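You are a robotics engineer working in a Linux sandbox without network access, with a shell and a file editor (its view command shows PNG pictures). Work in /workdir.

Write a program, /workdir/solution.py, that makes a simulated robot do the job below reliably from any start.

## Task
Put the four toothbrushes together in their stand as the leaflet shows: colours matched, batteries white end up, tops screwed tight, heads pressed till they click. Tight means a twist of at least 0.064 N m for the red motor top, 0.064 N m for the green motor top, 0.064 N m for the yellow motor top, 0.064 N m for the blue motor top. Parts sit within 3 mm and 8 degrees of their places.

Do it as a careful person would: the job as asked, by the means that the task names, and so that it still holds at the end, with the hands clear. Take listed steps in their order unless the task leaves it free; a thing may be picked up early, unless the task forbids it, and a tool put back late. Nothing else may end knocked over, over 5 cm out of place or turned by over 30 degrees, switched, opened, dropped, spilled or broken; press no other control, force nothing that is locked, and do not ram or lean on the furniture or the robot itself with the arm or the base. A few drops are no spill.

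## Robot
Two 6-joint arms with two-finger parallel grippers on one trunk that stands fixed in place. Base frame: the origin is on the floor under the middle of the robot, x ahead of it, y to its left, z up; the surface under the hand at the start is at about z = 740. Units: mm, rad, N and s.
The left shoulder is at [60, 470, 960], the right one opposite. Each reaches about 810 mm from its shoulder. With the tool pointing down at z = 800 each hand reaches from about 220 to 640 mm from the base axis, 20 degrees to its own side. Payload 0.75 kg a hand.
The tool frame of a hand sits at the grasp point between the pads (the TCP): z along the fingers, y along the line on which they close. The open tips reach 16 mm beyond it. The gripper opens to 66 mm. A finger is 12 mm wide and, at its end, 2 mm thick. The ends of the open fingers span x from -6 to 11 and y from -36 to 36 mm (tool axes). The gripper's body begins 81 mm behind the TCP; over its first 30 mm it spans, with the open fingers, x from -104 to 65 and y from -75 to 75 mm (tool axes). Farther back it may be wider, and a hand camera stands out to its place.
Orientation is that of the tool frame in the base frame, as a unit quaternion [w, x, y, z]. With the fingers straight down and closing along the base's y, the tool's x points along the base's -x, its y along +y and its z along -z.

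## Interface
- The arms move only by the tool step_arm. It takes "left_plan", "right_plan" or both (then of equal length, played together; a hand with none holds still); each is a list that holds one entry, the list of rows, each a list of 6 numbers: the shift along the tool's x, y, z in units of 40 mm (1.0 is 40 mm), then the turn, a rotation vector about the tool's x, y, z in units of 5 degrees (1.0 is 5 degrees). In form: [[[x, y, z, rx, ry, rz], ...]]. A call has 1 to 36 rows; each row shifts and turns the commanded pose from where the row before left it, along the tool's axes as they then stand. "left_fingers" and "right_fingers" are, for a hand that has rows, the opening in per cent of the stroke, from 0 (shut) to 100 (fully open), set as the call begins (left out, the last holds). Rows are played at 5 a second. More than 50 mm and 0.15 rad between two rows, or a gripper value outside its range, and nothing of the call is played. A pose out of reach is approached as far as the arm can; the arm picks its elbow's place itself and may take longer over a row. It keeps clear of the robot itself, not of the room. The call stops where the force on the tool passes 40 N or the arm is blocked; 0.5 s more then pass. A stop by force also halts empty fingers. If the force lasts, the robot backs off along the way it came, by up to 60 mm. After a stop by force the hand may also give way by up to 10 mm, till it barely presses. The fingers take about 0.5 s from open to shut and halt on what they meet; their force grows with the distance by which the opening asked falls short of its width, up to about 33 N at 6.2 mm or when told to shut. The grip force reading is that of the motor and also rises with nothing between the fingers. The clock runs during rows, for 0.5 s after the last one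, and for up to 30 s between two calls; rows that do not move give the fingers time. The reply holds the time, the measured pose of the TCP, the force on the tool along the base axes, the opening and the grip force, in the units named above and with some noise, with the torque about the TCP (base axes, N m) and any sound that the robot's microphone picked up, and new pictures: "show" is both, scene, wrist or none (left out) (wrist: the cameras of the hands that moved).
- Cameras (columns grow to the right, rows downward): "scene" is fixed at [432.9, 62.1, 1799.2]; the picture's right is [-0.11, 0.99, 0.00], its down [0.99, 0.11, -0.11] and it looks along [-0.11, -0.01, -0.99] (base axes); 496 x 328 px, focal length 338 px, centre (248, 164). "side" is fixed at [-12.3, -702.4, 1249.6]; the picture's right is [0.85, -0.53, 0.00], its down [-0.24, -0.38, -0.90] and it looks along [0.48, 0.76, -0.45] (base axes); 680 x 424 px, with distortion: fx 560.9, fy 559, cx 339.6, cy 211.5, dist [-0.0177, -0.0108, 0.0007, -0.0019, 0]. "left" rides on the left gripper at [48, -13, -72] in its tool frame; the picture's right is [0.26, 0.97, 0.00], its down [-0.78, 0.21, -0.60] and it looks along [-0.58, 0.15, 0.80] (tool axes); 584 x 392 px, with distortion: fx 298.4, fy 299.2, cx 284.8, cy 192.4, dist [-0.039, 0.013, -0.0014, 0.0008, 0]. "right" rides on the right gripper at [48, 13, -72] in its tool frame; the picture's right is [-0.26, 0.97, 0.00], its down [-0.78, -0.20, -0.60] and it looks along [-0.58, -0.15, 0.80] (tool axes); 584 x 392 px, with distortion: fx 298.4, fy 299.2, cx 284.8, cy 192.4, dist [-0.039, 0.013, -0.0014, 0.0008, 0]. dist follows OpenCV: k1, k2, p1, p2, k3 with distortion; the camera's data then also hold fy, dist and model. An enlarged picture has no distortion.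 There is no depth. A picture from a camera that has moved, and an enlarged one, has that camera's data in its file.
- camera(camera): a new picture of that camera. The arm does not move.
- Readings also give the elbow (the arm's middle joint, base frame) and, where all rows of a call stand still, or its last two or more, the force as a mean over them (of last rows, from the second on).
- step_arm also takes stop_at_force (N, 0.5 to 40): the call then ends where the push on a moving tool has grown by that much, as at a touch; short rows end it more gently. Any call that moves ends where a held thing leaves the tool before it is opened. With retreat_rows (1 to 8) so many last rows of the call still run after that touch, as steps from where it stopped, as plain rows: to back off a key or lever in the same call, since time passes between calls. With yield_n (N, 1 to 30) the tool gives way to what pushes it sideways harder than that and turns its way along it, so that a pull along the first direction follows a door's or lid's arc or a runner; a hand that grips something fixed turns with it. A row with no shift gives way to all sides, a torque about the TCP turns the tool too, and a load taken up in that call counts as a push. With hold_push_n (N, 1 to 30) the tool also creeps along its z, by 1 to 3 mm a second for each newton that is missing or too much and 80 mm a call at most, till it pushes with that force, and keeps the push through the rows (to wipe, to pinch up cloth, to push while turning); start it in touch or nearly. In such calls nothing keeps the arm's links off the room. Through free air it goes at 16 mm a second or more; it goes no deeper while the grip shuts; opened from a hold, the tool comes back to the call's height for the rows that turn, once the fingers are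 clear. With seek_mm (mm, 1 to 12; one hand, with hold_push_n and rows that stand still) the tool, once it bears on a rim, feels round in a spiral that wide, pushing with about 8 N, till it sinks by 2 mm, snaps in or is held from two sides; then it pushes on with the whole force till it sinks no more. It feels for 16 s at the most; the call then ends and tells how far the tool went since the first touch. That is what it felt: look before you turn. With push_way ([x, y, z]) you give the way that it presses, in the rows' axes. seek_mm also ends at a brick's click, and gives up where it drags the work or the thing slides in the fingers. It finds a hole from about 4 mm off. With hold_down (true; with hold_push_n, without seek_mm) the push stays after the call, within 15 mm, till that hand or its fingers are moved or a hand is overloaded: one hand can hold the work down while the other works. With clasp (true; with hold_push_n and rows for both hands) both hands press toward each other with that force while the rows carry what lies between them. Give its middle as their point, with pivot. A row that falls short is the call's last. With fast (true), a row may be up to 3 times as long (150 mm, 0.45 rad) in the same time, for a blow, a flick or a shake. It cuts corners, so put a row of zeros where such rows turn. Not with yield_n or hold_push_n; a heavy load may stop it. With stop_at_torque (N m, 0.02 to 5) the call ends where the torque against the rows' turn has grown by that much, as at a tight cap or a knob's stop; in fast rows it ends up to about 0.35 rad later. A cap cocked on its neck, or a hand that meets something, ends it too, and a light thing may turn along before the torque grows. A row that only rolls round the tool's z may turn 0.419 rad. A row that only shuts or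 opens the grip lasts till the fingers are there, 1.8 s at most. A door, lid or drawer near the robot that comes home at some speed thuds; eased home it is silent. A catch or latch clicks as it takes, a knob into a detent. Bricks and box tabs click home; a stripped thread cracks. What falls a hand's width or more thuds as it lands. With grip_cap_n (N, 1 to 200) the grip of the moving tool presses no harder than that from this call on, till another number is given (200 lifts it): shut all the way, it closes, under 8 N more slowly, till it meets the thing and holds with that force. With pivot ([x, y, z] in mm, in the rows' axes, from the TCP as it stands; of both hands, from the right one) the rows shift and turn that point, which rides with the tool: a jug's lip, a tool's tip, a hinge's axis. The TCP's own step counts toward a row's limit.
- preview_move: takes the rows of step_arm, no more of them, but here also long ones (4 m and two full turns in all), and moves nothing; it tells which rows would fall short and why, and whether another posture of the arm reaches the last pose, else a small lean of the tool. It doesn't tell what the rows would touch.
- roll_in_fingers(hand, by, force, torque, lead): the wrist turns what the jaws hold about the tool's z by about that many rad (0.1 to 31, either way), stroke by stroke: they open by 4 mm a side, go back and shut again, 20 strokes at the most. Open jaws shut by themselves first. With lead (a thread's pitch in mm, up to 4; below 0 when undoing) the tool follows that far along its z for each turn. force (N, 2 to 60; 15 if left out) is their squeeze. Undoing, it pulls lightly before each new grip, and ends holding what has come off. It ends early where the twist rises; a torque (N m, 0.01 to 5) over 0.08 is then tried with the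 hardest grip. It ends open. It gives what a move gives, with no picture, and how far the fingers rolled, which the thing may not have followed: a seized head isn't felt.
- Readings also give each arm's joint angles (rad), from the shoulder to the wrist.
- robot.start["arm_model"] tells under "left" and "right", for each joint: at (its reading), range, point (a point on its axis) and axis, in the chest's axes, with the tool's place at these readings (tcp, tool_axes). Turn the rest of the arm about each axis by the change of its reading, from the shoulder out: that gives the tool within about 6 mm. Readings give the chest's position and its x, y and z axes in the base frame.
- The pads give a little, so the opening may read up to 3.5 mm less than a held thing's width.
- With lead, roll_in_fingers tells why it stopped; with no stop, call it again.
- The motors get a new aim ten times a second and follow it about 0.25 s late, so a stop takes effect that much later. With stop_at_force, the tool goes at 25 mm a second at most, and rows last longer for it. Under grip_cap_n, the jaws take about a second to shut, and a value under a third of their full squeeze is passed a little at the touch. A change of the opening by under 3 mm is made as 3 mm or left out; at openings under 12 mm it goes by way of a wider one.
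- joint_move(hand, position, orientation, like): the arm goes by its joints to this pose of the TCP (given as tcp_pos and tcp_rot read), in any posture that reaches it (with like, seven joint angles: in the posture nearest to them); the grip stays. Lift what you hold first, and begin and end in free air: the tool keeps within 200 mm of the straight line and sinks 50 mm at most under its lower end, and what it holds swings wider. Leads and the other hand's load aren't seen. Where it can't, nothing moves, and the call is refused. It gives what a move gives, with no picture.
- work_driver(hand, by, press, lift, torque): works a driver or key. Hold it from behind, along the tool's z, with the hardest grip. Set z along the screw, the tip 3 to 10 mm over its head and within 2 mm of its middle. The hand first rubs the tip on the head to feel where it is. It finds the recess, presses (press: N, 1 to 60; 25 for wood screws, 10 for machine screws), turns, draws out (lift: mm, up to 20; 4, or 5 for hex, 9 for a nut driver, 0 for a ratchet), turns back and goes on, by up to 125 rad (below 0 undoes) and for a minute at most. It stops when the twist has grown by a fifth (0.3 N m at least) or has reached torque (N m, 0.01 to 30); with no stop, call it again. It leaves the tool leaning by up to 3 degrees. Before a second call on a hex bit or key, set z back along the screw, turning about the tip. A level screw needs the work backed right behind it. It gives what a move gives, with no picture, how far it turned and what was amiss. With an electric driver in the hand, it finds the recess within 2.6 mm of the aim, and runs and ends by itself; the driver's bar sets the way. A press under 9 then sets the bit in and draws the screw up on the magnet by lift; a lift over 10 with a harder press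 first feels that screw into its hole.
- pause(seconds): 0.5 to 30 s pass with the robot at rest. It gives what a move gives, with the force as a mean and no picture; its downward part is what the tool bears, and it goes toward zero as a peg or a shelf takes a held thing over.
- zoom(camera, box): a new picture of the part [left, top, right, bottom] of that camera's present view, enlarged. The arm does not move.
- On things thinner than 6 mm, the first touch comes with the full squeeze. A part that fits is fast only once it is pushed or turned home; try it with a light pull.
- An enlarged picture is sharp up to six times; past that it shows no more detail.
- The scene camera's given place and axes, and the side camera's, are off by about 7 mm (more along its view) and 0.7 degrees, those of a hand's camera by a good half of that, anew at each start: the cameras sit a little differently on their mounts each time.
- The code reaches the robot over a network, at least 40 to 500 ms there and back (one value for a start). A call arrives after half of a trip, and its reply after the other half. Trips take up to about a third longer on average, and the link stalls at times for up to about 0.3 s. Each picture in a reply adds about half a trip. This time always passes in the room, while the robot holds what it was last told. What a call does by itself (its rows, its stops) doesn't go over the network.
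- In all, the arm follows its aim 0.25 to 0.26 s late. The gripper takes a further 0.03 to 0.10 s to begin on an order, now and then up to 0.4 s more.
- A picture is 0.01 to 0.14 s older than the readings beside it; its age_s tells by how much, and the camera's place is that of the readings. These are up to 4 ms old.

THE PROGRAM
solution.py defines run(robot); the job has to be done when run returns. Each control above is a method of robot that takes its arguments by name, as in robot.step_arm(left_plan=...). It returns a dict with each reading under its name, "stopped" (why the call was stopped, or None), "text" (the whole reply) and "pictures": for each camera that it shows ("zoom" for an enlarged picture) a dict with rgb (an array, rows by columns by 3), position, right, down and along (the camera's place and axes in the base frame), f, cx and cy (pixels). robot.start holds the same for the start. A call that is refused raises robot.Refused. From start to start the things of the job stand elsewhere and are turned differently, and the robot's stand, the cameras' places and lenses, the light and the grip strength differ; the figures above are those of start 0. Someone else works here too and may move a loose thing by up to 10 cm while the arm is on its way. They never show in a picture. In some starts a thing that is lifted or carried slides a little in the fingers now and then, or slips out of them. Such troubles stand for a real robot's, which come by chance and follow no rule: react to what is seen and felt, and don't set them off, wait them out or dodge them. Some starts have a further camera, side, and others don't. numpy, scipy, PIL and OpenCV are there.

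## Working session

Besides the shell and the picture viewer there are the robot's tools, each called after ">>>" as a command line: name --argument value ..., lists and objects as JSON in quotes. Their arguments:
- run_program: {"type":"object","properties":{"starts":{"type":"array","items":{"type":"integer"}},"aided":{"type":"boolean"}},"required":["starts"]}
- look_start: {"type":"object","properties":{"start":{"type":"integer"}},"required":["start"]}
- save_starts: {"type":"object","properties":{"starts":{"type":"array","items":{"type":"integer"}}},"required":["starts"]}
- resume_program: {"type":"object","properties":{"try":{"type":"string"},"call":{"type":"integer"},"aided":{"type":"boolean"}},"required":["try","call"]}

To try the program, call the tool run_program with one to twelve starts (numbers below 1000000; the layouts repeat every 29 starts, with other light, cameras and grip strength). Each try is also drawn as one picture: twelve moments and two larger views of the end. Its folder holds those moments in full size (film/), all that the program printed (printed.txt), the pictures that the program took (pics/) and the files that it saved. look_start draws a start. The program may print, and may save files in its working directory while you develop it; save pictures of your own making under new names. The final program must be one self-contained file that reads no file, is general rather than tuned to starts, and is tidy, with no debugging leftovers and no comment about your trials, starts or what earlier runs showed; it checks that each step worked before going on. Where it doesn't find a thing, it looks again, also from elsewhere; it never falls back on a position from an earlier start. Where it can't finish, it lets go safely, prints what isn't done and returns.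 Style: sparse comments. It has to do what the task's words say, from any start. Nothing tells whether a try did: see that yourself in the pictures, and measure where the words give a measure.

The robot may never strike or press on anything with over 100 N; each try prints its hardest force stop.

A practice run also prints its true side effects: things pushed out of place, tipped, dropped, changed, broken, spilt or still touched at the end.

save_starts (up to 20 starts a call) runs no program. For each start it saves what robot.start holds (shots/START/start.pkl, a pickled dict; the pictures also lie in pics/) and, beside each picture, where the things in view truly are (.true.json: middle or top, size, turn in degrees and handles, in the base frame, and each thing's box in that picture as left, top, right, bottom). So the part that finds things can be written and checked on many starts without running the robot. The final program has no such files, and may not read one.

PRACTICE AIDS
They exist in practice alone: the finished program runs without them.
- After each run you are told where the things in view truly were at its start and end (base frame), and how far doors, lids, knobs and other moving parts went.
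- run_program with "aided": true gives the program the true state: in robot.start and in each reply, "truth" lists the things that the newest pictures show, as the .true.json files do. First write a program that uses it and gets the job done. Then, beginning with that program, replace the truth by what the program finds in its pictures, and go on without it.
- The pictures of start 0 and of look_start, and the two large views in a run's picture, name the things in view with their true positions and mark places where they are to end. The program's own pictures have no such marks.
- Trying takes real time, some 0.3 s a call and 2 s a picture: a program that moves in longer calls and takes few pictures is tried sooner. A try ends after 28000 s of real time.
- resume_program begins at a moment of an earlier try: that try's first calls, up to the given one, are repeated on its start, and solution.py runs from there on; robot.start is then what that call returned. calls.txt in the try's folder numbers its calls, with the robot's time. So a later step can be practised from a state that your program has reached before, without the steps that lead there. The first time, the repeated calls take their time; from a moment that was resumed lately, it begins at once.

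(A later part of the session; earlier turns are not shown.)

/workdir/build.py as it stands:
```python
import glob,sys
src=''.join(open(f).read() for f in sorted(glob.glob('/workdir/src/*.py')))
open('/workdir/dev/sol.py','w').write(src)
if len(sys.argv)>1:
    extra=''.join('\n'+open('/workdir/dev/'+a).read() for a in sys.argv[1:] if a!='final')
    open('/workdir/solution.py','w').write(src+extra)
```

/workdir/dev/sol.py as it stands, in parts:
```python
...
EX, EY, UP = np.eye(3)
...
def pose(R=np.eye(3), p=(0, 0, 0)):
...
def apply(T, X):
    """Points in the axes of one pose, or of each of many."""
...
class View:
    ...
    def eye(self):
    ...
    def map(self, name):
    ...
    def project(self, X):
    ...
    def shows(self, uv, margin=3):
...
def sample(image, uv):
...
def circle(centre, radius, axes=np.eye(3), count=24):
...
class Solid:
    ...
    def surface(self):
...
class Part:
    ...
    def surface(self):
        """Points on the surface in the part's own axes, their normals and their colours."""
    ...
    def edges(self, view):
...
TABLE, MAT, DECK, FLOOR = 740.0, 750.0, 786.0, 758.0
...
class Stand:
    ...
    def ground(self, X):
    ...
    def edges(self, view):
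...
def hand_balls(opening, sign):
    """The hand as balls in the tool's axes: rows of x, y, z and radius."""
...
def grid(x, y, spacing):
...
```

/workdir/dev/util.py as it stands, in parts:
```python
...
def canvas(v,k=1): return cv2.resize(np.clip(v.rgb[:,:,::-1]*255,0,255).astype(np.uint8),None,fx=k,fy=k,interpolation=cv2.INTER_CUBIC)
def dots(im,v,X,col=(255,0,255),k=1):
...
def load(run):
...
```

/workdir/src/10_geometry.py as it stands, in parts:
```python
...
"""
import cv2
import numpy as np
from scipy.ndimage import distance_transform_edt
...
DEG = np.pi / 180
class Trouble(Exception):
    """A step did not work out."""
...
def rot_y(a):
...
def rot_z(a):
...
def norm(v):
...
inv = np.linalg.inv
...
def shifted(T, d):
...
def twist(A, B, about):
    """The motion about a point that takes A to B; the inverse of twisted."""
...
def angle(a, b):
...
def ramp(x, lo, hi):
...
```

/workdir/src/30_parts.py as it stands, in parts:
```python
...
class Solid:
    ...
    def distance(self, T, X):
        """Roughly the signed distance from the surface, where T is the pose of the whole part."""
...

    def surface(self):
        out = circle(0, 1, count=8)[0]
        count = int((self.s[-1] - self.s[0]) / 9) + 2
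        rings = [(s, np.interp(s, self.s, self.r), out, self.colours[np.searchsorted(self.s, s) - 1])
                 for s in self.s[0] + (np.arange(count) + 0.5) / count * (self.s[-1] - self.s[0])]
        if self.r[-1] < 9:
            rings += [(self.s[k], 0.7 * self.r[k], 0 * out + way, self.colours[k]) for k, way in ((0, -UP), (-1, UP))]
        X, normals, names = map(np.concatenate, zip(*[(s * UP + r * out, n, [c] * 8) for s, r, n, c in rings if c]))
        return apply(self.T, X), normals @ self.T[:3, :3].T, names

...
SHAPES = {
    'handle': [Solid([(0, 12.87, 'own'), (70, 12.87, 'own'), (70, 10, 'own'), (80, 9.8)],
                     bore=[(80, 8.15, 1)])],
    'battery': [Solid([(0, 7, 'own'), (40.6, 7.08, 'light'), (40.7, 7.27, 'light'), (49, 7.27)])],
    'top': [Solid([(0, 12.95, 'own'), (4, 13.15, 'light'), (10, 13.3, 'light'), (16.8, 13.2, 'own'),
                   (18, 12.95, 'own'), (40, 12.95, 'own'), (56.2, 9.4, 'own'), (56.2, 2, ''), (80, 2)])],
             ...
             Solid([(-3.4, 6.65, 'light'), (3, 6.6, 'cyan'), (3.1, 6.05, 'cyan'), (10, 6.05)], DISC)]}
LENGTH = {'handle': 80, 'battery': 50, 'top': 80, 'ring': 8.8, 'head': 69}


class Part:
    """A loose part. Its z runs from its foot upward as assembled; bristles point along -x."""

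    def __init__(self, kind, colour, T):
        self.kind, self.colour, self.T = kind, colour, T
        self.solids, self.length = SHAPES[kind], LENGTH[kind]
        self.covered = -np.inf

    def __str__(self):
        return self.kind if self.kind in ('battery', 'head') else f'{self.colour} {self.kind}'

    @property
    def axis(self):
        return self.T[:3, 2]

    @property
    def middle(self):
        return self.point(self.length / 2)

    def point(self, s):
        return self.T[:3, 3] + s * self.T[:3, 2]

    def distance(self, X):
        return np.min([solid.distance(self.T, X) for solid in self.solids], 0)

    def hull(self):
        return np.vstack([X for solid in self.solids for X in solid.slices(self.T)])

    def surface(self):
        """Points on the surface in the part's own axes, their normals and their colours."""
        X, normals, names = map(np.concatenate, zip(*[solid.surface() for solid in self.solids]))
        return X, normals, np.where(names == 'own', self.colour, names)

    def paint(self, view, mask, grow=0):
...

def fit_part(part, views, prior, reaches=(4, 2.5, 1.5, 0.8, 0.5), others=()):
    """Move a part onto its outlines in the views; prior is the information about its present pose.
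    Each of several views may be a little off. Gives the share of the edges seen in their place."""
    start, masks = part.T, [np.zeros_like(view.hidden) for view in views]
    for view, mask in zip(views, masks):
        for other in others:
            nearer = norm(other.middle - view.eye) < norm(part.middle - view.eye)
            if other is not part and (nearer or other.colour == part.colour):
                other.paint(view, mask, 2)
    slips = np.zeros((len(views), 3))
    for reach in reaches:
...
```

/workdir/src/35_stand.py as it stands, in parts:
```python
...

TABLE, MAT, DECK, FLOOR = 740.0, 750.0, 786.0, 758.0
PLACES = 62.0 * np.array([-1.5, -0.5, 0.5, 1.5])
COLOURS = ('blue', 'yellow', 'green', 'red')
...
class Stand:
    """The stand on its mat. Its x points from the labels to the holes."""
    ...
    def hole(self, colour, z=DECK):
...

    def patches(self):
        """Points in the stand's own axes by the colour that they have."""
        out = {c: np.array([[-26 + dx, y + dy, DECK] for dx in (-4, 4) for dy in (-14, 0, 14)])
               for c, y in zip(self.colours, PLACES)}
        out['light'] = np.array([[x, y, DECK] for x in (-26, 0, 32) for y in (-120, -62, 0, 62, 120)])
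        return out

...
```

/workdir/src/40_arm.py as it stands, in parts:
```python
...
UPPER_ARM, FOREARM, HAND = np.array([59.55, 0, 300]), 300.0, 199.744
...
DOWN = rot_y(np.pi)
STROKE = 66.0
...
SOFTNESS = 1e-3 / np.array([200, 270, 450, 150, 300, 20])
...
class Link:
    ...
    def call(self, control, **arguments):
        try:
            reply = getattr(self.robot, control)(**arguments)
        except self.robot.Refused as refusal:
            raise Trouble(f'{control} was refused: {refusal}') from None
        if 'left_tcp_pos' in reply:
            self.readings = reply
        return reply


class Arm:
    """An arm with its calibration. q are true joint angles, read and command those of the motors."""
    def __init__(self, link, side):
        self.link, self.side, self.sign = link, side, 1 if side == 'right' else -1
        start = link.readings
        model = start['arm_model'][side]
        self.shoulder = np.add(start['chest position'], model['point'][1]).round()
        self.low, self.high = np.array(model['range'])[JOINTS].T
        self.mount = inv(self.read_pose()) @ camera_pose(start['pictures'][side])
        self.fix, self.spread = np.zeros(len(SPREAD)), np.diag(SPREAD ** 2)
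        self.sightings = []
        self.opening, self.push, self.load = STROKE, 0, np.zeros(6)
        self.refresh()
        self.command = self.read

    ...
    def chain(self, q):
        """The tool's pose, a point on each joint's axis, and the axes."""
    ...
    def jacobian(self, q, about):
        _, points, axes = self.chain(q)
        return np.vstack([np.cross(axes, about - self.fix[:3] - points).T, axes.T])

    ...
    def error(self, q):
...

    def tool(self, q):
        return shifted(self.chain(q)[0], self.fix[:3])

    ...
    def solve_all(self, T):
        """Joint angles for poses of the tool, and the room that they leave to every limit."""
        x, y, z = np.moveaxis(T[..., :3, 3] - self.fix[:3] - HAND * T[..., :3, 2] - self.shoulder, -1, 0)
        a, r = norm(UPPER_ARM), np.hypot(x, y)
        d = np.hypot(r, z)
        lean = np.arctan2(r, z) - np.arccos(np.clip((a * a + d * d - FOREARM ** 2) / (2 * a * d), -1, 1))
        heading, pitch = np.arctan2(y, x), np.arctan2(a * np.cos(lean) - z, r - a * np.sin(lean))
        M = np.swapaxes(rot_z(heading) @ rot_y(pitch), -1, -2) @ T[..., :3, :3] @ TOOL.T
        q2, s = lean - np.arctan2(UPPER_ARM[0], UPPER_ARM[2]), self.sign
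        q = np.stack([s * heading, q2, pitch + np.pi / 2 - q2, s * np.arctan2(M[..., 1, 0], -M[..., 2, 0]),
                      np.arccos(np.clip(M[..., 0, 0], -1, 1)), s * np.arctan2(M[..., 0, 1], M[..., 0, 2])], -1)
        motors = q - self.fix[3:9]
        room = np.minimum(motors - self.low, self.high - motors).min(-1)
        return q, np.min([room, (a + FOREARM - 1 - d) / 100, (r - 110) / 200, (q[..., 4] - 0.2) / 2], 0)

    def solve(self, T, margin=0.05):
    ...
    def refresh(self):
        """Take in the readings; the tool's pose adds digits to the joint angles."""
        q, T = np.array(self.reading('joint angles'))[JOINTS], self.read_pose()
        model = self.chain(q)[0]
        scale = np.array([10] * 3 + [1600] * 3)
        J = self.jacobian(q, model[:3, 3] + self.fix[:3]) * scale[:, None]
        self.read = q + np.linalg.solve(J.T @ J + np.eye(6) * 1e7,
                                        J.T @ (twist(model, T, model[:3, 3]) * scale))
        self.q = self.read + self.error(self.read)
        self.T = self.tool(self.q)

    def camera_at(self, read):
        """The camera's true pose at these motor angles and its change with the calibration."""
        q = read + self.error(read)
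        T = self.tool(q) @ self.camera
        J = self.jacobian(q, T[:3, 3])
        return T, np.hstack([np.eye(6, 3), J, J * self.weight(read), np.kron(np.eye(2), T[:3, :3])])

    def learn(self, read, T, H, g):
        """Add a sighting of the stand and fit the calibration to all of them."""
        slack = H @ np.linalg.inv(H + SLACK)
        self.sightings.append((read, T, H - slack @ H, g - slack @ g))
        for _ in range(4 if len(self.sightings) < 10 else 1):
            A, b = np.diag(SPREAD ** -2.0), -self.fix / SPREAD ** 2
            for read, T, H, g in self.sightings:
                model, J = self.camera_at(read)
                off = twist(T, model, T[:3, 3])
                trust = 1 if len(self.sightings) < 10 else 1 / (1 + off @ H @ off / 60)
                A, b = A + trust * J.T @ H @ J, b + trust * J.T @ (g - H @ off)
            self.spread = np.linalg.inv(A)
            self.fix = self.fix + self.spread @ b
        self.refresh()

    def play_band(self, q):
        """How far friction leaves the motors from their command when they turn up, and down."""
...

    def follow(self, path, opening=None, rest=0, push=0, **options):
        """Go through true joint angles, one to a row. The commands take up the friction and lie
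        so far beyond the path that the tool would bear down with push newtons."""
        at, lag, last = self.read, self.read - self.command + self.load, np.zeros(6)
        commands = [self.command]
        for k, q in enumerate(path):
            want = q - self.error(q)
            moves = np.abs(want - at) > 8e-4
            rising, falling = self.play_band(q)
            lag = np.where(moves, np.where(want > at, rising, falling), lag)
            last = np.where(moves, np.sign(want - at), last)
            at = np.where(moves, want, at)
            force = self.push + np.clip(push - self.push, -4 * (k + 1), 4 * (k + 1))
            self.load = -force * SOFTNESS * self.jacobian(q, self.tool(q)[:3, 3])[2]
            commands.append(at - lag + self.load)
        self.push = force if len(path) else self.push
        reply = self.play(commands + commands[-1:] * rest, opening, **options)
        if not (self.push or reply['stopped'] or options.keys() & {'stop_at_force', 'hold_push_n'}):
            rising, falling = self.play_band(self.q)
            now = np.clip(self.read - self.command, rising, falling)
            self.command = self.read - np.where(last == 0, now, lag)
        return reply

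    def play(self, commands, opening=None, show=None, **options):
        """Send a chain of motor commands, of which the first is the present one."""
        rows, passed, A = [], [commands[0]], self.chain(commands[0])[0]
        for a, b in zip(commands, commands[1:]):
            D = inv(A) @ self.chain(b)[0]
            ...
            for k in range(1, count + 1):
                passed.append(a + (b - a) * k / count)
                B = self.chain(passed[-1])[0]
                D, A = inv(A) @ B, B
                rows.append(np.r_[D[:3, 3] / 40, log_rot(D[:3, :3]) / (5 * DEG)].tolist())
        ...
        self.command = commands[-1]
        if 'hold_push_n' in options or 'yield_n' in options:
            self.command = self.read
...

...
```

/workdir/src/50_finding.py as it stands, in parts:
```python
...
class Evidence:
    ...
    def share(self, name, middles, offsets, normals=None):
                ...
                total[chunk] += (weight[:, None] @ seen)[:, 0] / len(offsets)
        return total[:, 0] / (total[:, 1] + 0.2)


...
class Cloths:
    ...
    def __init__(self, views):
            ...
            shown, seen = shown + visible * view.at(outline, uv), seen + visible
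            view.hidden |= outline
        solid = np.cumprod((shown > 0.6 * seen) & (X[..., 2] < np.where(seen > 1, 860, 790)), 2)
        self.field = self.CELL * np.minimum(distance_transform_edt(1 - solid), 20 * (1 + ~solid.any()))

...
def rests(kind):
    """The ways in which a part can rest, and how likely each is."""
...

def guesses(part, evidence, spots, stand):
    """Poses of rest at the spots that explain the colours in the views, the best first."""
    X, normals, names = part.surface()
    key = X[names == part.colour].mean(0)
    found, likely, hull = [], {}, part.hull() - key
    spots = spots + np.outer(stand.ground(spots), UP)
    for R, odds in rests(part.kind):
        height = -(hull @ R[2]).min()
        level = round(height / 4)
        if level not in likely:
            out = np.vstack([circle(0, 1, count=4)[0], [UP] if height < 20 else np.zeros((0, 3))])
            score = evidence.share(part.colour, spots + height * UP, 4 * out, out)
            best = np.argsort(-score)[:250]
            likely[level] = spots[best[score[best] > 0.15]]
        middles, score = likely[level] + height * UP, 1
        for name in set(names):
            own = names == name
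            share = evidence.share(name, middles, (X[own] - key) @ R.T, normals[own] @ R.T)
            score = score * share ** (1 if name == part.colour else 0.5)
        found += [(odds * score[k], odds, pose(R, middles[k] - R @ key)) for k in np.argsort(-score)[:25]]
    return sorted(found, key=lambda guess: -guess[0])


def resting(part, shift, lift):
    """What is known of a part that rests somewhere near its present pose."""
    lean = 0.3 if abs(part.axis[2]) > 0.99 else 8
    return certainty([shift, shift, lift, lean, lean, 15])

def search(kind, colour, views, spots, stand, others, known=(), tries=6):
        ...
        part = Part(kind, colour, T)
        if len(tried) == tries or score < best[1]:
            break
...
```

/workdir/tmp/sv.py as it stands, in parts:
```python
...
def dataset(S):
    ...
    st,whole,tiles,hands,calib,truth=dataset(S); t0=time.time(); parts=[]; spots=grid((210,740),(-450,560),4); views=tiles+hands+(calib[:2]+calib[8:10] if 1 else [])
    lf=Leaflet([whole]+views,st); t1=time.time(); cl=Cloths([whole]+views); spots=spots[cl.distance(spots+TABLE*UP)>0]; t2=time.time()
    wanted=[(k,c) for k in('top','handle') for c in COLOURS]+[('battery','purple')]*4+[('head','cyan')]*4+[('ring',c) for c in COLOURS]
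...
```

View /workdir/tmp/m.png

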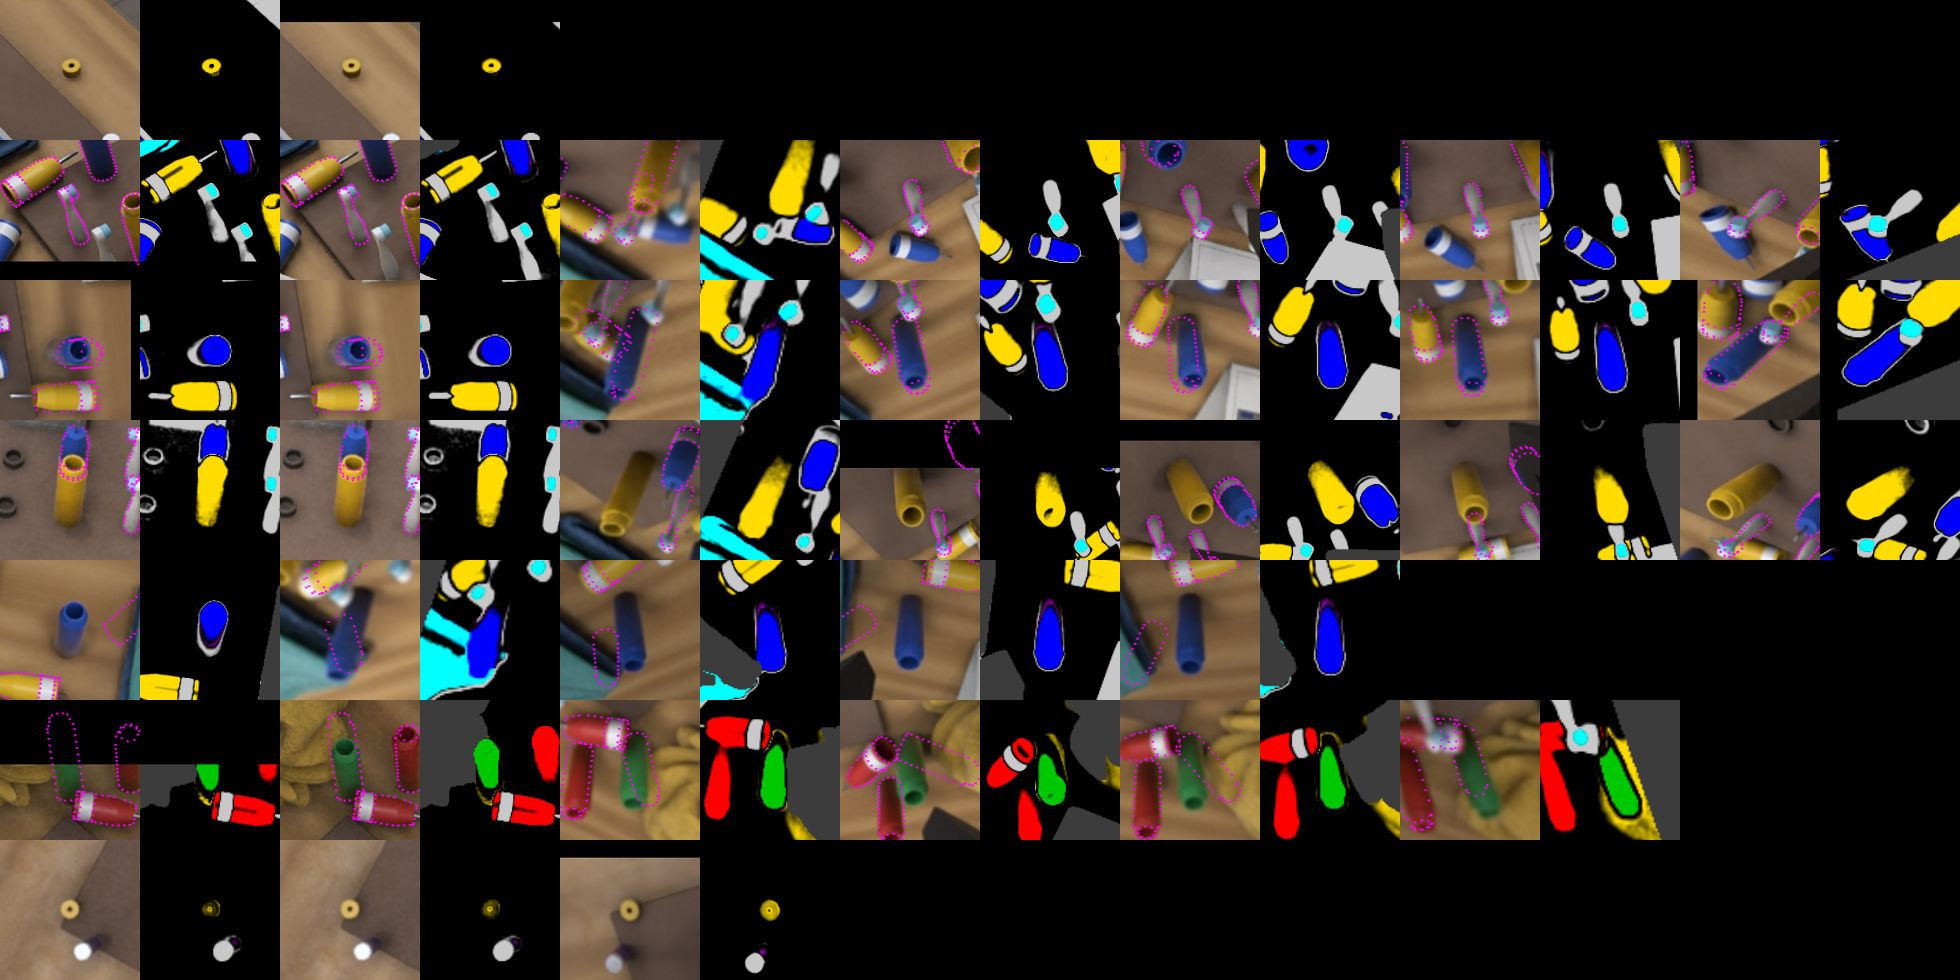

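```bash
cd /workdir && python3 - <<'EOF'
s=open('src/50_finding.py').read()
a=s.index("def guesses"); b=s.index("def resting")
s=s[:a]+'''def guesses(part, evidence, spots, stand):
    """Poses of rest at the spots that explain the colours in the views, the best first."""
    X, normals, names = part.surface()
    found, likely, hull = [], {}, part.hull()
    spots = spots + np.outer(stand.ground(spots), UP)
    for R, odds in rests(part.kind):
        low, high = (hull @ R[2]).min(), (hull @ R[2]).max()
        # the lower flank of a standing part mirrors the table
        true_colour = (X @ R[2] > low + 0.4 * (high - low)) | (names == 'light') | (high - low < 40)
        key = X[true_colour & (names == part.colour)].mean(0)
        height = key @ R[2] - low
        level = round(height / 4)
        if level not in likely:
            out = np.vstack([circle(0, 1, count=4)[0], [UP] if height < 20 else np.zeros((0, 3))])
            score = evidence.share(part.colour, spots + height * UP, 4 * out, out)
            best = np.argsort(-score)[:300]
            likely[level] = spots[best[score[best] > 0.1]]
        middles, score = likely[level] + height * UP, 1
        for name in set(names):
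            own = true_colour & (names == name)
            share = evidence.share(name, middles, (X[own] - key) @ R.T, normals[own] @ R.T)
            score = score * share ** (1 if name == part.colour else 0.5)
        found += [(odds * score[k], odds, pose(R, middles[k] - R @ key)) for k in np.argsort(-score)[:25]]
    return sorted(found, key=lambda guess: -guess[0])


'''+s[b:]
s=s.replace("(total[:, 1] + 0.2)","(total[:, 1] + 0.15 * np.sqrt(len(self.views)) + len(self.views) / 30)")
s=s.replace("if len(tried) == tries or score < best[1]:","if len(tried) == tries or np.sqrt(score * odds) < best[1]:")
s=s.replace("""            view.hidden |= outline
""","""            view.hidden |= outline
""")
open('src/50_finding.py','w').write(s)
s=open('tmp/sv.py').read()
s=s.replace("spots+TABLE*UP)>0]","spots+TABLE*UP)>8]")
open('tmp/sv.py','w').write(s)
EOF
cat > tmp/svall.sh <<'EOF'
export OMP_NUM_THREADS=1 OPENBLAS_NUM_THREADS=1; cd /workdir; python3 build.py; (python3 tmp/sv.py 16 1 2 7 8 10 > tmp/o1.txt & python3 tmp/sv.py 14 18 20 21 22 25 > tmp/o2.txt; wait); cat tmp/o1.txt tmp/o2.txt | sed 's/leaf.*min/min/; s/[a-z]* top? t[0-9]* s0.[4-9][0-9] *|* *//g'
EOF
bash tmp/svall.sh
```

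```text
16 t 1 1 11 min 0.36 
1 t 1 1 12 min 0.32 
2 t 1 1 14 min 0.43 
7 t 1 1 13 min 0.15 yellow top? t89 s0.36 | battery: d[-0.  0. -0.] t0/0 s0.15
8 t 1 1 12 min 0.38 blue handle: d[ 6. -1. -2.] t0/0 s0.62 | blue ring: d[ 5. -3.  0.] t0/0 s0.52
10 t 1 1 14 min 0.39 green handle: d[-3.  6. -4.] t0/0 s0.69 | red handle: d[-3. -5.  0.] t90/90 s0.62
14 t 1 1 13 min 0.33 
18 t 1 1 12 min 0.12 battery: d[-0. -0.  1.] t0/0 s0.25 | battery: d[-0.  1. -0.] t0/0 s0.12
20 t 1 1 11 min 0.34 
  missing battery purple
21 t 1 1 12 min 0.29 red top: d[2. 0. 0.] t101/105 s0.29
  missing battery purple
22 t 1 1 12 min 0.45 blue handle: d[ 7.  0. -3.] t0/0 s0.63
25 t 1 1 12 min 0.26 yellow top? t98 s0.26 | yellow ring: d[-0. -1.  1.] t69/90 s0.30
```

```bash
cd /workdir && grep -h -i -E "snap|click|thud|left the|leaves|stopp|sank|felt" runs/0{1,2}*/log.txt | sed 's/^\[[0-9]*\]//' | cut -c1-330 | sed 's/[0-9.-]\+/N/g' | sort | uniq -c | sort -rn | head -12; cat > tmp/cups.py <<'EOF'
import sys; sys.path.insert(0,'/workdir/tmp')
from sv import *
ims=[]
for S in (1,2,7,8,10,14,16,18,20,21,22,25):
    st,whole,tiles,hands,calib,truth=dataset(S)
    X=apply(st.T,np.moveaxis(np.mgrid[-200:200:1.,-400:400:1.,754:755],0,-1)[:,:,0]); acc=np.zeros(X.shape); n=np.zeros(X.shape[:2]+(1,))+1e-6
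    for v in tiles:
        uv=v.project(X); m=v.shows(uv)[...,None]; acc+=m*sample(v.rgb,uv); n+=m
    ims.append(acc/n)
med=np.median(ims,0); d=med.mean(2)
for y in(-235,-175,175,235):
    out=[]
    for im in ims:
        w=im.mean(2)[145:195,400+y-25:400+y+25]; w=(w<0.72*np.median(w)); i,j=np.nonzero(w); out.append((round(i.mean()-55),round(j.mean()+y-25)) if len(i) else None)
    print(y,*out)
cv2.imwrite('tmp/m.png',np.clip(med[::-1,::-1,::-1]*300,0,255).astype(np.uint8))
EOF
python3 tmp/cups.py
```

```text
      3     > step_arm ["stopped in row N (left hand): the force on the tool changed by as much as was asked; the commanded pose now lies on the row's line, as far along as the tool got"] stopped in row N (left hand): the force on the tool changed by as much as was asked; the commanded pose now lies on the row's line, as far along as th
      2  snapshot e
      2     > roll_in_fingers ['fingers rolled: N', 'strokes: N', 'stopped: the twist at the wrist rose to the torque asked for'] the twist at the wrist rose to the torque asked for
      1  snapshot m
      1  snapshot l
      1  snapshot k
      1  snapshot j
      1  snapshot i
      1  snapshot h
      1  snapshot g
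      1  snapshot f
      1  snapshot d
-235 (-29, -233) (-29, -234) (-30, -234) (-30, -234) (-32, -239) (-30, -238) (-29, -234) (-30, -233) (-31, -235) (-31, -233) (-30, -235) (-30, -234)
-175 (-28, -174) (-29, -173) (-30, -174) (-29, -173) (-30, -175) (-28, -173) (-29, -174) (-29, -173) (-30, -175) (-31, -177) (-30, -174) (-30, -174)
175 (-29, 175) (-29, 177) (-31, 176) (-29, 175) (-30, 180) (-28, 175) (-29, 174) (-30, 174) (-30, 174) (-30, 174) (-30, 174) (-30, 175)
235 (-29, 236) (-29, 237) (-29, 234) (-29, 235) (-29, 235) (-28, 235) (-32, 234) (-30, 234) (-33, 234) (-30, 234) (-30, 234) (-30, 235)
```

View /workdir/tmp/m.png

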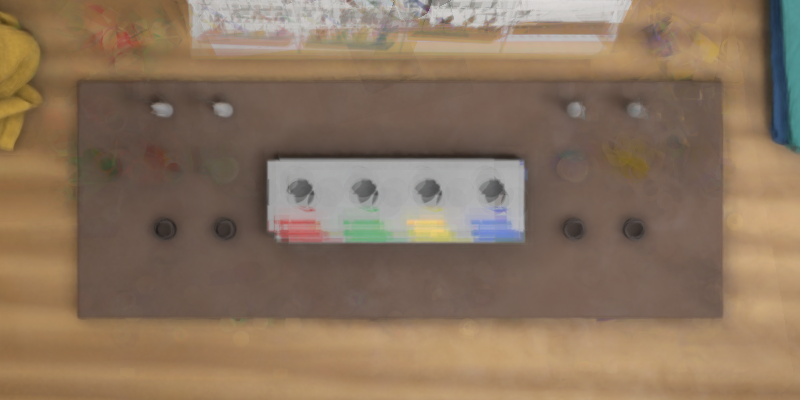

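```bash
cd /workdir && grep -h -i -E "heard|sound|microph" runs/0{1,2}*/log.txt | cut -c1-200 | head -4; grep -h -E "   > step_arm" runs/0{1,2}*/log.txt | sed 's/^\[[0-9]*\]//; s/[0-9.-]\+/N/g' | cut -c1-260 | sort | uniq -c | sort -rn | head -8
python3 - <<'EOF'
s=open('/workdir/src/40_arm.py').read()
s=s.replace("""        self.opening, self.push, self.load = STROKE, 0, np.zeros(6)
""","""        self.opening, self.held, self.nudge = STROKE, None, np.zeros(3)
""")
s=s.replace("about - self.fix[:3] - points","about - self.base - points").replace("shifted(self.chain(q)[0], self.fix[:3])","shifted(self.chain(q)[0], self.base)")
s=s.replace("T[..., :3, 3] - self.fix[:3] - HAND","T[..., :3, 3] - self.base - HAND").replace("model[:3, 3] + self.fix[:3])","model[:3, 3] + self.base)")
s=s.replace('''    def tool(self, q):''','''    @property
    def base(self):
        return self.fix[:3] + self.nudge

    def tool(self, q):''')
s=s.replace('''        self.T = self.tool(self.q)

''','''        self.T = self.tool(self.q)
        if self.held:
            self.held.T = self.T @ self.hold

    def correct(self, shift):
        """Take the hand to lie this far from where it was thought to be, until it travels on."""
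        self.nudge = self.nudge + shift
        self.refresh()

''')
s=s.replace('''        self.sightings.append((read, T, H - slack @ H, g - slack @ g))
''','''        self.sightings.append((read, T, H - slack @ H, g - slack @ g))
        self.nudge = np.zeros(3)
''')
s=s.replace("self.opening, self.held, self.nudge = STROKE, None, np.zeros(3)","self.opening, self.held, self.hold, self.nudge = STROKE, None, None, np.zeros(3)")
a=s.index("    def follow("); b=s.index("    def play(")
s=s[:a]+'''    def follow(self, path, opening=None, rest=0, **options):
        """Go through true joint angles, one to a row, with commands that take up the friction."""
        at, lag, last = self.read, self.read - self.command, np.zeros(6)
        commands = [self.command]
        for q in path:
            want = q - self.error(q)
            moves = np.abs(want - at) > 8e-4
            rising, falling = self.play_band(q)
            lag = np.where(moves, np.where(want > at, rising, falling), lag)
            last = np.where(moves, np.sign(want - at), last)
            at = np.where(moves, want, at)
            commands.append(at - lag)
        reply = self.play(commands + commands[-1:] * rest, opening, **options)
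        if path and not reply['stopped']:
            now = np.clip(self.read - self.command, *self.play_band(self.q))
            self.command = self.read - np.where(last == 0, now, lag)
        return reply

'''+s[b:]
a=s.index("        if 'hold_push_n' in options or 'yield_n' in options:"); b=s.index("        return reply\n\n    def straight")
s=s[:a]+'''        if reply['stopped'] or 'hold_push_n' in options:
            self.command = self.read - np.clip(self.read - self.command, *self.play_band(self.q))
        if reply['stopped'] and 'hold_push_n' not in options:
            raise Trouble(reply['stopped'])
'''+s[b:]
s=s.replace('''        rows, passed, A = [], [commands[0]], self.chain(commands[0])[0]''','''        rows, A = [], self.chain(commands[0])[0]''')
s=s.replace('''                passed.append(a + (b - a) * k / count)
                B = self.chain(passed[-1])[0]
''','''                B = self.chain(a + (b - a) * k / count)[0]
''')
s=s.replace("if path and not reply['stopped']:","if path and 'hold_push_n' not in options:")
s+='''
    def bear_down(self, force, path=(), rest=0, **options):
        """Keep pushing straight down, through a path or at rest."""
        return self.follow(path, rest=rest, hold_push_n=force, push_way=(-self.T[2, :3]).tolist(), **options)

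    def press(self, forces):
        """Press straight down with one force after the other, till it clicks; then ease off."""
        start, trim = self.T, np.zeros(6)
        J = self.jacobian(self.q, start[:3, 3])
        lag = np.where(J[2] < 0, *self.play_band(self.q))
        for force in forces:
            T = shifted(start, (self.T[2, 3] - start[2, 3]) * UP)
            q = self.solve_all(T)[0]
            reply = self.play([self.command] + [q - self.error(q) - lag - force * SOFTNESS * J[2] + trim] * 3)
            trim += 0.7 * np.linalg.solve(J, twist(self.T, T, T[:3, 3]) * [1, 1, 0, 1, 1, 1])
            clicked = any(word in reply['text'] for word in ('click', 'snap'))
            if clicked:
                break
        self.play([self.command] + [self.read - lag] * 2)
        return clicked
'''
open('/workdir/src/40_arm.py','w').write(s)
s=open('/workdir/src/30_parts.py').read()
s=s.replace('''    def surface(self):
        out = circle''','''    def balls(self):
        s = np.linspace(self.s[0], self.s[-1], int((self.s[-1] - self.s[0]) / 6) + 3)[1:-1]
        r = np.minimum(np.interp(s, self.s, self.r), np.minimum(s - self.s[0], self.s[-1] - s))
        rims = [circle(self.s[k] * UP, self.r[k] - 1, count=8)[0] for k in (0, -1)]
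        return np.c_[apply(self.T, np.vstack([np.outer(s, UP), *rims])), np.r_[r, np.ones(16)]]

    def surface(self):
        out = circle''')
s=s.replace('''    def hull(self):''','''    def balls(self, T):
        balls = np.vstack([solid.balls() for solid in self.solids])
        return np.c_[apply(T, balls[:, :3]), balls[:, 3]]

    def hull(self):''')
s=s.replace('''

def fit_part''','''

class Brush(Part):
    """What stands in one hole of the stand so far."""

    def __init__(self, colour, foot):
        self.kind, self.colour, self.T, self.foot = 'brush', colour, pose(p=foot), foot
        self.solids, self.length, self.covered, self.kinds = [], 0, DECK + 1, []

    def add(self, kind):
        lift = pose(p=SEAT[kind] * UP)
        for solid in map(copy, SHAPES[kind]):
            solid.T = lift @ solid.T
            self.solids.append(solid)
        self.length = max(self.length, SEAT[kind] + LENGTH[kind])
        self.kinds.append(kind)


def fit_part''')
s=s.replace('''LENGTH = {'handle': 80, 'battery': 50, 'top': 80, 'ring': 8.8, 'head': 69}
''','''LENGTH = {'handle': 80, 'battery': 50, 'top': 80, 'ring': 8.8, 'head': 69}
WIDTH = {'handle': 25.8, 'battery': 14.2, 'top': 26, 'ring': 16.8, 'head': 14.1}
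# heights on a brush: where a part's foot enters, where the part is let go and where it ends
ENTRY = {'handle': 28, 'battery': 80, 'top': 80, 'ring': 150, 'head': 150}
RELEASE = {'handle': 0, 'battery': 56, 'top': 76, 'ring': 131, 'head': 134}
SEAT = {'handle': 0, 'battery': 38, 'top': 70, 'ring': 126.2, 'head': 134}
TABLE, MAT, DECK, FLOOR = 740.0, 750.0, 786.0, 758.0
''')
open('/workdir/src/30_parts.py','w').write(s)
s=open('/workdir/src/35_stand.py').read()
s=s.replace("TABLE, MAT, DECK, FLOOR = 740.0, 750.0, 786.0, 758.0\n","")
s=s.replace('''    def patches(self):''','''    def distance(self, X):
        """The distance from the table, the mat, the cups on it and the stand."""
        x, y, z = np.moveaxis(apply(inv(self.T), X), -1, 0)
        cups = np.hypot(x + 30, np.abs(np.abs(y) - 205) - 30) - 10.5
        d = z - TABLE
        for side, top in ((np.maximum(np.abs(x) - 120, np.abs(y) - 325), MAT), (cups, MAT + 8),
                          (np.maximum(np.abs(x) - 40, np.abs(y) - 125), DECK)):
            d = np.minimum(d, np.where(z < top, np.maximum(side, z - top), np.hypot(np.maximum(side, 0), z - top)))
        return d

    def patches(self):''')
open('/workdir/src/35_stand.py','w').write(s)
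s=open('/workdir/src/10_geometry.py').read()
s=s.replace("import cv2\n","from copy import copy\n\nimport cv2\n")
open('/workdir/src/10_geometry.py','w').write(s)
EOF
cat > src/55_plans.py <<'EOF'


# ---------------------------------------------------------------- planning

AMPLE = 25.0
TILTS, SPINS = np.arange(-170, 181, 10) * DEG, np.arange(0, 360, 10) * DEG
# grips: height on the part's axis, how far the finger tips reach past it, cost
GRIPS = {'handle': [(58, 10, 0), (58, 6, 0.5), (46, 9, 0.6)],
         'battery': [(36, 6, 0), (35, 3.5, 0.4), (34, 2, 1)],
         'top': [(30, 10, 0), (30, 6, 0.5), (38, 7, 0.9)],
         'ring': [(4.4, 5, 0), (4.4, 2.8, 0), (5.2, 1.8, 0.3), (6.2, 0.8, 0.8)],
         'head': [(17, 7, 0), (16, 3.5, 0.6)]}
# straight moves at a grasp: back along the fingers, and up
PICKING = [(0, 0), (15, 0), (35, 0), (65, 0), (0, 20), (0, 45)]
PLACING = [(0, 0), (0, 20), (0, 45), (0, 70)]


def tool_axes(heading, tilt):
    return rot_z(heading) @ rot_y(-tilt) @ DOWN


def grasp(height, depth, heading, tilt):
    """The tool's pose in the axes of a part."""
    R = tool_axes(heading, tilt)
    return pose(R, np.multiply.outer(height, UP) + (np.asarray(depth)[..., None] - 16) * R[..., 2])


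def backed(T, back, up=0):
    return shifted(T, up * UP - back * T[..., :3, 2])


def grasps(kind):
    """All grasps of a part by grip, tilt and spin, and what they cost in themselves."""
    height, depth, cost = np.array(GRIPS[kind]).T[..., None, None]
    G = grasp(height, depth, SPINS, TILTS[:, None])
    cost = cost + np.zeros(G.shape[:3])
    if kind == 'head':
        on_bristles = (np.abs(np.sin(SPINS)) > 0.52) & (np.abs(TILTS)[:, None] < 55 * DEG)
        cost += np.where(on_bristles, np.inf, 2 * np.sin(SPINS) ** 2)
    return G, cost


def opening_for(kind):
    return WIDTH[kind] + 10


class World:
    """Everything that stands on the table."""

    def __init__(self, stand):
        self.stand, self.parts, self.leaflet, self.cloths = stand, [], None, None
        self.brushes = {c: Brush(c, stand.hole(c, FLOOR)) for c in stand.colours}

    def things(self, *without):
        return [t for t in self.parts + list(self.brushes.values()) if t.solids and t not in without]

    def room(self, T, balls, skip=(), other=None, ground=True):
        """The room that balls leave as they ride with each of the poses T. other are more balls."""
        X, r = apply(T, balls[:, :3]), balls[:, 3]
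        room = np.full(X.shape[:-1], AMPLE)
        if ground and len(X):
            room = np.minimum(room, (self.stand.distance(X) - r) * np.where(r < 4.5, 8, 1))
        if self.leaflet and len(X):
            room = np.minimum(room, np.minimum(self.leaflet.distance(X), self.cloths.distance(X) + 6) - r)
        low, high = X.min((0, 1), initial=np.inf), X.max((0, 1), initial=-np.inf)
        for thing in self.things(*skip):
            middle, reach = thing.middle, thing.length / 2 + 8 + AMPLE
            if norm(middle - np.clip(middle, low, high)) < reach + r.max():
                near = norm(X - middle) < reach + r
                room[near] = np.minimum(room[near], thing.distance(X[near]) - (near * r)[near])
        for ball in () if other is None else other:
            if norm(ball[:3] - np.clip(ball[:3], low, high)) < AMPLE + ball[3] + r.max():
                room = np.minimum(room, norm(X - ball[:3]) - r - ball[3] - 3)
        return room.min(-1)

    def cost(self, arm, T, opening, moves, skip=(), other=None):
        """How awkward tool poses are for an arm, with the straight moves that start at them."""
        shape, T = T.shape[:-2], T.reshape(-1, 4, 4)
        cost, balls = np.full(len(T), np.inf), hand_balls(opening, arm.sign)
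        q, slack = arm.solve_all(T)
        good = np.flatnonzero((slack > 0.08) & (T[:, 2, 2] < 0.4))
        room = np.full(len(T), AMPLE)
        for move in moves:
            moved = backed(T[good], *move)
            there, spare = arm.solve_all(moved)
            room[good] = np.minimum(room[good], self.room(moved, balls, skip, other))
            good = good[(spare > 0.03) & (np.abs(there - q[good]).max(-1) < 1) & (room[good] > 1)]
        cost[good] = (8 / room[good] + 0.12 / np.minimum(slack[good], 0.5) + 0.15 * np.abs(q[good, 3])
                      + 0.05 * np.abs(q[good, 5]) + 1 + T[good, 2, 2])
        return cost.reshape(shape)


class Move:
    """An arm takes a part with one grasp and brings it to a goal, where it has another spin."""

    def __init__(self, cost, arm=None, part=None, take=None, give=None, goal=None):
        self.cost, self.arm, self.part, self.take, self.give, self.goal = cost, arm, part, take, give, goal
        self.final = True


class Planner:
    """Plans how a part gets to a goal, if need be by way of a place where the grip is changed."""

    def __init__(self, world, arms, part, avoid=()):
        self.world, self.arms, self.part = world, arms, part
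        self.G, self.own = grasps(part.kind)
        for G in avoid:
            self.own = self.own + 3 * (norm(self.G[..., :3, 2] - G[:3, 2]) < 0.3)

    def costs(self, arm, T, moves, skip=()):
        return self.world.cost(arm, T @ self.G, opening_for(self.part.kind), moves, (self.part, *skip))

    def seating(self, arm, goal):
        """Grasps are better from above, and where the camera sees the part's foot."""
        foot = apply(inv(self.G @ arm.camera), np.zeros(3))
        return (self.costs(arm, goal, PLACING) + (TILTS[:, None] / 1.1) ** 2
                + ramp(-foot[..., 1] / np.maximum(foot[..., 2], 1), 0.4, 0.6))

    def pair(self, arm, taking, giving, goal):
        if self.part.kind == 'head':
            total = taking + giving + self.own
            take = give = np.unravel_index(total.argmin(), total.shape)
        else:
            total = (taking + self.own).min(-1) + giving.min(-1)
            grip = np.unravel_index(total.argmin(), total.shape)
            take, give = (*grip, (taking + self.own)[grip].argmin()), (*grip, giving[grip].argmin())
        return Move(total.min(), arm, self.part, self.G[take], self.G[give], goal)

    def rest_poses(self):
        """Poses on free spots of the mat and the table where the part could be set down."""
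        stand, part = self.world.stand, self.part
        spots = grid((290, 520), (-400, 400), 10)
        spots[:, 2] = stand.ground(spots)
        rim = circle(0, part.length / 2 + 12, count=12)[0]
        spots = spots[(np.ptp(stand.ground(spots[:, None] + rim), axis=1) == 0) & (spots[:, 2] < DECK)]
        free = np.min([stand.distance(spots + 70 * UP), self.world.cloths.distance(spots)]
                      + [thing.distance(spots + 10 * UP) for thing in self.world.things(part)], 0)
        score = (np.minimum(free, 90) + 8 * np.minimum(stand.distance(spots[:, None] + rim + 9 * UP).min(1), 9)
                 - 0.05 * norm(spots - part.middle) - 0.2 * np.abs(spots[:, 0] - 380) + 2 * (spots[:, 2] - TABLE))
        lying = rot_z(np.arange(0, 360, 45) * DEG) @ rot_y(np.pi / 2)
        hull = Part(part.kind, part.colour, np.eye(4)).hull() - part.length / 2 * UP
        for _ in range(4):
            spot = spots[score.argmax()]
            score[norm(spots - spot) < 130] -= 1000
            for R in [np.eye(3), *lying]:
                yield pose(R, spot - (hull @ R[2]).min() * UP - part.length / 2 * R[:, 2])

    def plan(self, goal):
        takings = {arm: self.costs(arm, self.part.T, PICKING) for arm in self.arms}
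        seatings = {arm: self.seating(arm, goal) for arm in self.arms}
        best = min((self.pair(arm, takings[arm], seatings[arm], goal) for arm in self.arms), key=by_cost)
        for count, T in enumerate(self.rest_poses()):
            if best.cost < 10 + count / 2:
                break
            there = {arm: self.costs(arm, T, PICKING) for arm in self.arms}
            first = min((self.pair(arm, takings[arm], there[arm], T) for arm in self.arms), key=by_cost)
            then = min(self.pair(arm, there[arm], seatings[arm], goal).cost for arm in self.arms)
            first.cost, first.final = first.cost + min(then, 50) + 0.5 * (T[2, 2] < 0.5), False
            best = min(best, first, key=by_cost)
        if best.cost == np.inf:
            raise Trouble(f'there is no way to take the {self.part}')
        return best


def by_cost(move):
    return move.cost
EOF
cat > tmp/pl.py <<'EOF'
import sys; sys.path.insert(0,'/workdir/tmp')
from sv import *
class L: pass
def mkarm(side,start=5):
    l=L(); l.readings=pickle.load(open(f'/workdir/shots/{start}/start.pkl','rb')); return Arm(l,side)
arms=[mkarm(s) for s in('left','right')]
def desc(G): 
    z=G[:3,2]; th=np.arctan2(-G[2,0],-G[2,2]); return f"{th/DEG:.0f}"
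def tl(T): return f"{angle(T[:3,2],-UP)/DEG:.0f}"
def mkworld(S):
    T,P,lf,cl=pickle.load(open(f'/workdir/tmp/found{S}.pkl','rb')); w=World(Stand(T)); w.leaflet,w.cloths=lf,cl; w.parts=[Part(*x) for x in P]
    for p in w.parts: p.T=shifted(p.T,-UP*(w.stand.distance(p.hull()).min()))
    return w
if __name__=='__main__':
  for S in map(int,sys.argv[1:]):
    w=mkworld(S); t0=time.time(); out=[]
    for kind in SEAT:
        for c in('blue','yellow','red','green'):
            b=w.brushes[c]; cand=[p for p in w.parts if p.kind==kind and(p.colour==c or kind in('battery','head'))]
            if cand:
                p=min(cand,key=lambda p:norm(p.middle-b.foot)+ (p.middle[1]*(1 if c in('blue','yellow') else -1))); txt=''
                for k in range(3):
                    try: m=Planner(w,arms,p).plan(pose(w.stand.T[:3,:3],b.foot+RELEASE[kind]*UP))
                    except Trouble as e: txt+='FAIL'; break
                    txt+=f"{m.arm.side[0]}{desc(m.give)}/{tl(p.T@m.take)}={m.cost:.0f}"
                    if m.final: break
                    p.T=m.goal; txt+=f">{'U' if p.T[2,2]>.5 else 'L'}>"
                if m.cost>7 or k or 'FAIL' in txt: out.append(f"{kind[0] if kind!='head' else 'D'}{c[0]}:{txt}")
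                w.parts.remove(p)
            b.add(kind)
    print(S,round(time.time()-t0),*out,flush=True)
EOF
export OMP_NUM_THREADS=1 OPENBLAS_NUM_THREADS=1; python3 build.py; (python3 tmp/pl.py 16 1 2 7 8 10 > tmp/o1.txt & python3 tmp/pl.py 14 18 20 21 22 25 > tmp/o2.txt; wait); cat tmp/o1.txt tmp/o2.txt
```

```text
[353]    > step_arm ['heard: snap'] None
      3     > step_arm ["stopped in row N (left hand): the force on the tool changed by as much as was asked; the commanded pose now lies on the row's line, as far along as the tool got"] stopped in row N (left hand): the force on the tool changed by as much as was as
      1     > step_arm ['the left tool went since the first touch: [N, N, N]'] None
      1     > step_arm ['the left tool went since the first touch: [N, N, N]', 'stopped in row N (left hand): it sank and bears again, or is held from two sides; the commanded pose is now the measured one'] stopped in row N (left hand): it sank and bears again, or is 
      1     > step_arm ['heard: snap'] None
16 11 hg:FAIL tg:l100/15=8
1 11 tb:r110/12=8 ty:r110/22=9 tr:FAIL tg:l90/11=8
2 9 tb:r100/14=7
7 11
8 15 hg:l-110/30=10>L>l-60/30=5 tb:FAIL tr:FAIL
10 15 ty:FAIL tg:l90/10=8
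14 9
18 11 hy:FAIL
20 7
21 7 tr:l100/10=8
22 7 ty:r-40/50=7 tr:l100/0=7
25 8 hb:r100/9=10>L>r70/22=6
```

```bash
cd /workdir && cat > tmp/pl2.py <<'EOF'
import sys; sys.path.insert(0,'/workdir/tmp')
from pl import *
ims=[]
for arg in sys.argv[1:]:
    S,kind,c=arg.split(','); S=int(S); w=mkworld(S); p=[p for p in w.parts if p.kind==kind and p.colour==c][0]
    if kind=='top': w.parts=[x for x in w.parts if x.kind not in('handle','battery')]
    G,own=grasps(kind); T=(p.T@G).reshape(-1,4,4); a=arms[0 if p.middle[1]>0 else 1]; q,sl=a.solve_all(T); T=T[(sl>.08)&(T[:,2,2]<.4)]; B=hand_balls(opening_for(kind),a.sign)
    def rm(o,T): return np.min([(o.distance(apply(backed(T,*m),B[:,:3]))-B[:,3]).min(-1) for m in PICKING],0)
    g=rm(w.stand,T); T=T[g>.2]; print(arg,p.middle,p.axis,len(g),len(T))
    if len(T):
        d={'leaf':rm(w.leaflet,T),'cloth':rm(w.cloths,T)+6,**{str(o)+str(k):rm(o,T) for k,o in enumerate(w.parts) if o is not p and norm(o.middle-p.middle)<150}}
        k=np.min(list(d.values()),0).argmax(); print('   ',{n:(round(v[k]),round(v.max())) for n,v in d.items() if v[k]<10})
    st,whole,tiles,hands,calib,truth=dataset(S); v=max(tiles,key=lambda v:-norm(v.project(p.middle)-v.centre)); im=canvas(v,2); X=grid((150,850),(-700,750),8)+744*UP; dots(im,v,X[w.cloths.distance(X)==0],(0,255,0),2)
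    for o in w.parts: dots(im,v,o.edges(v).X,k=2)
    ims.append(cv2.getRectSubPix(im,(380,380),tuple(v.project(p.middle)*2)))
cv2.imwrite('tmp/m.png',np.hstack(ims))
EOF
python3 tmp/pl2.py 16,handle,green 1,top,red 8,top,blue 8,top,red 10,top,yellow 18,handle,yellow
```

```text
16,handle,green [509.11 383.76 752.99] [-0.05  1.   -0.01] 1037 88
    {'cloth': (-1, 0), 'red top3': (4, 23)}
1,top,red [641.66 310.79 752.91] [-0.7   0.71 -0.  ] 490 48
    {'cloth': (3, 33), 'green top2': (-5, -3)}
8,top,blue [ 630.94 -238.53  753.94] [ 0.51 -0.86  0.03] 353 17
    {'leaf': (-3, -3), 'head4': (2, 11)}
8,top,red [548.91 354.24 752.7 ] [ 0.95  0.31 -0.02] 1055 1
    {'cloth': (-17, -17)}
10,top,yellow [ 510.51 -244.36  752.7 ] [ 0.18 -0.98 -0.02] 778 0
18,handle,yellow [ 639.98 -324.26  752.69] [ 0.98 -0.2   0.  ] 479 36
    {'cloth': (-3, -3)}
```

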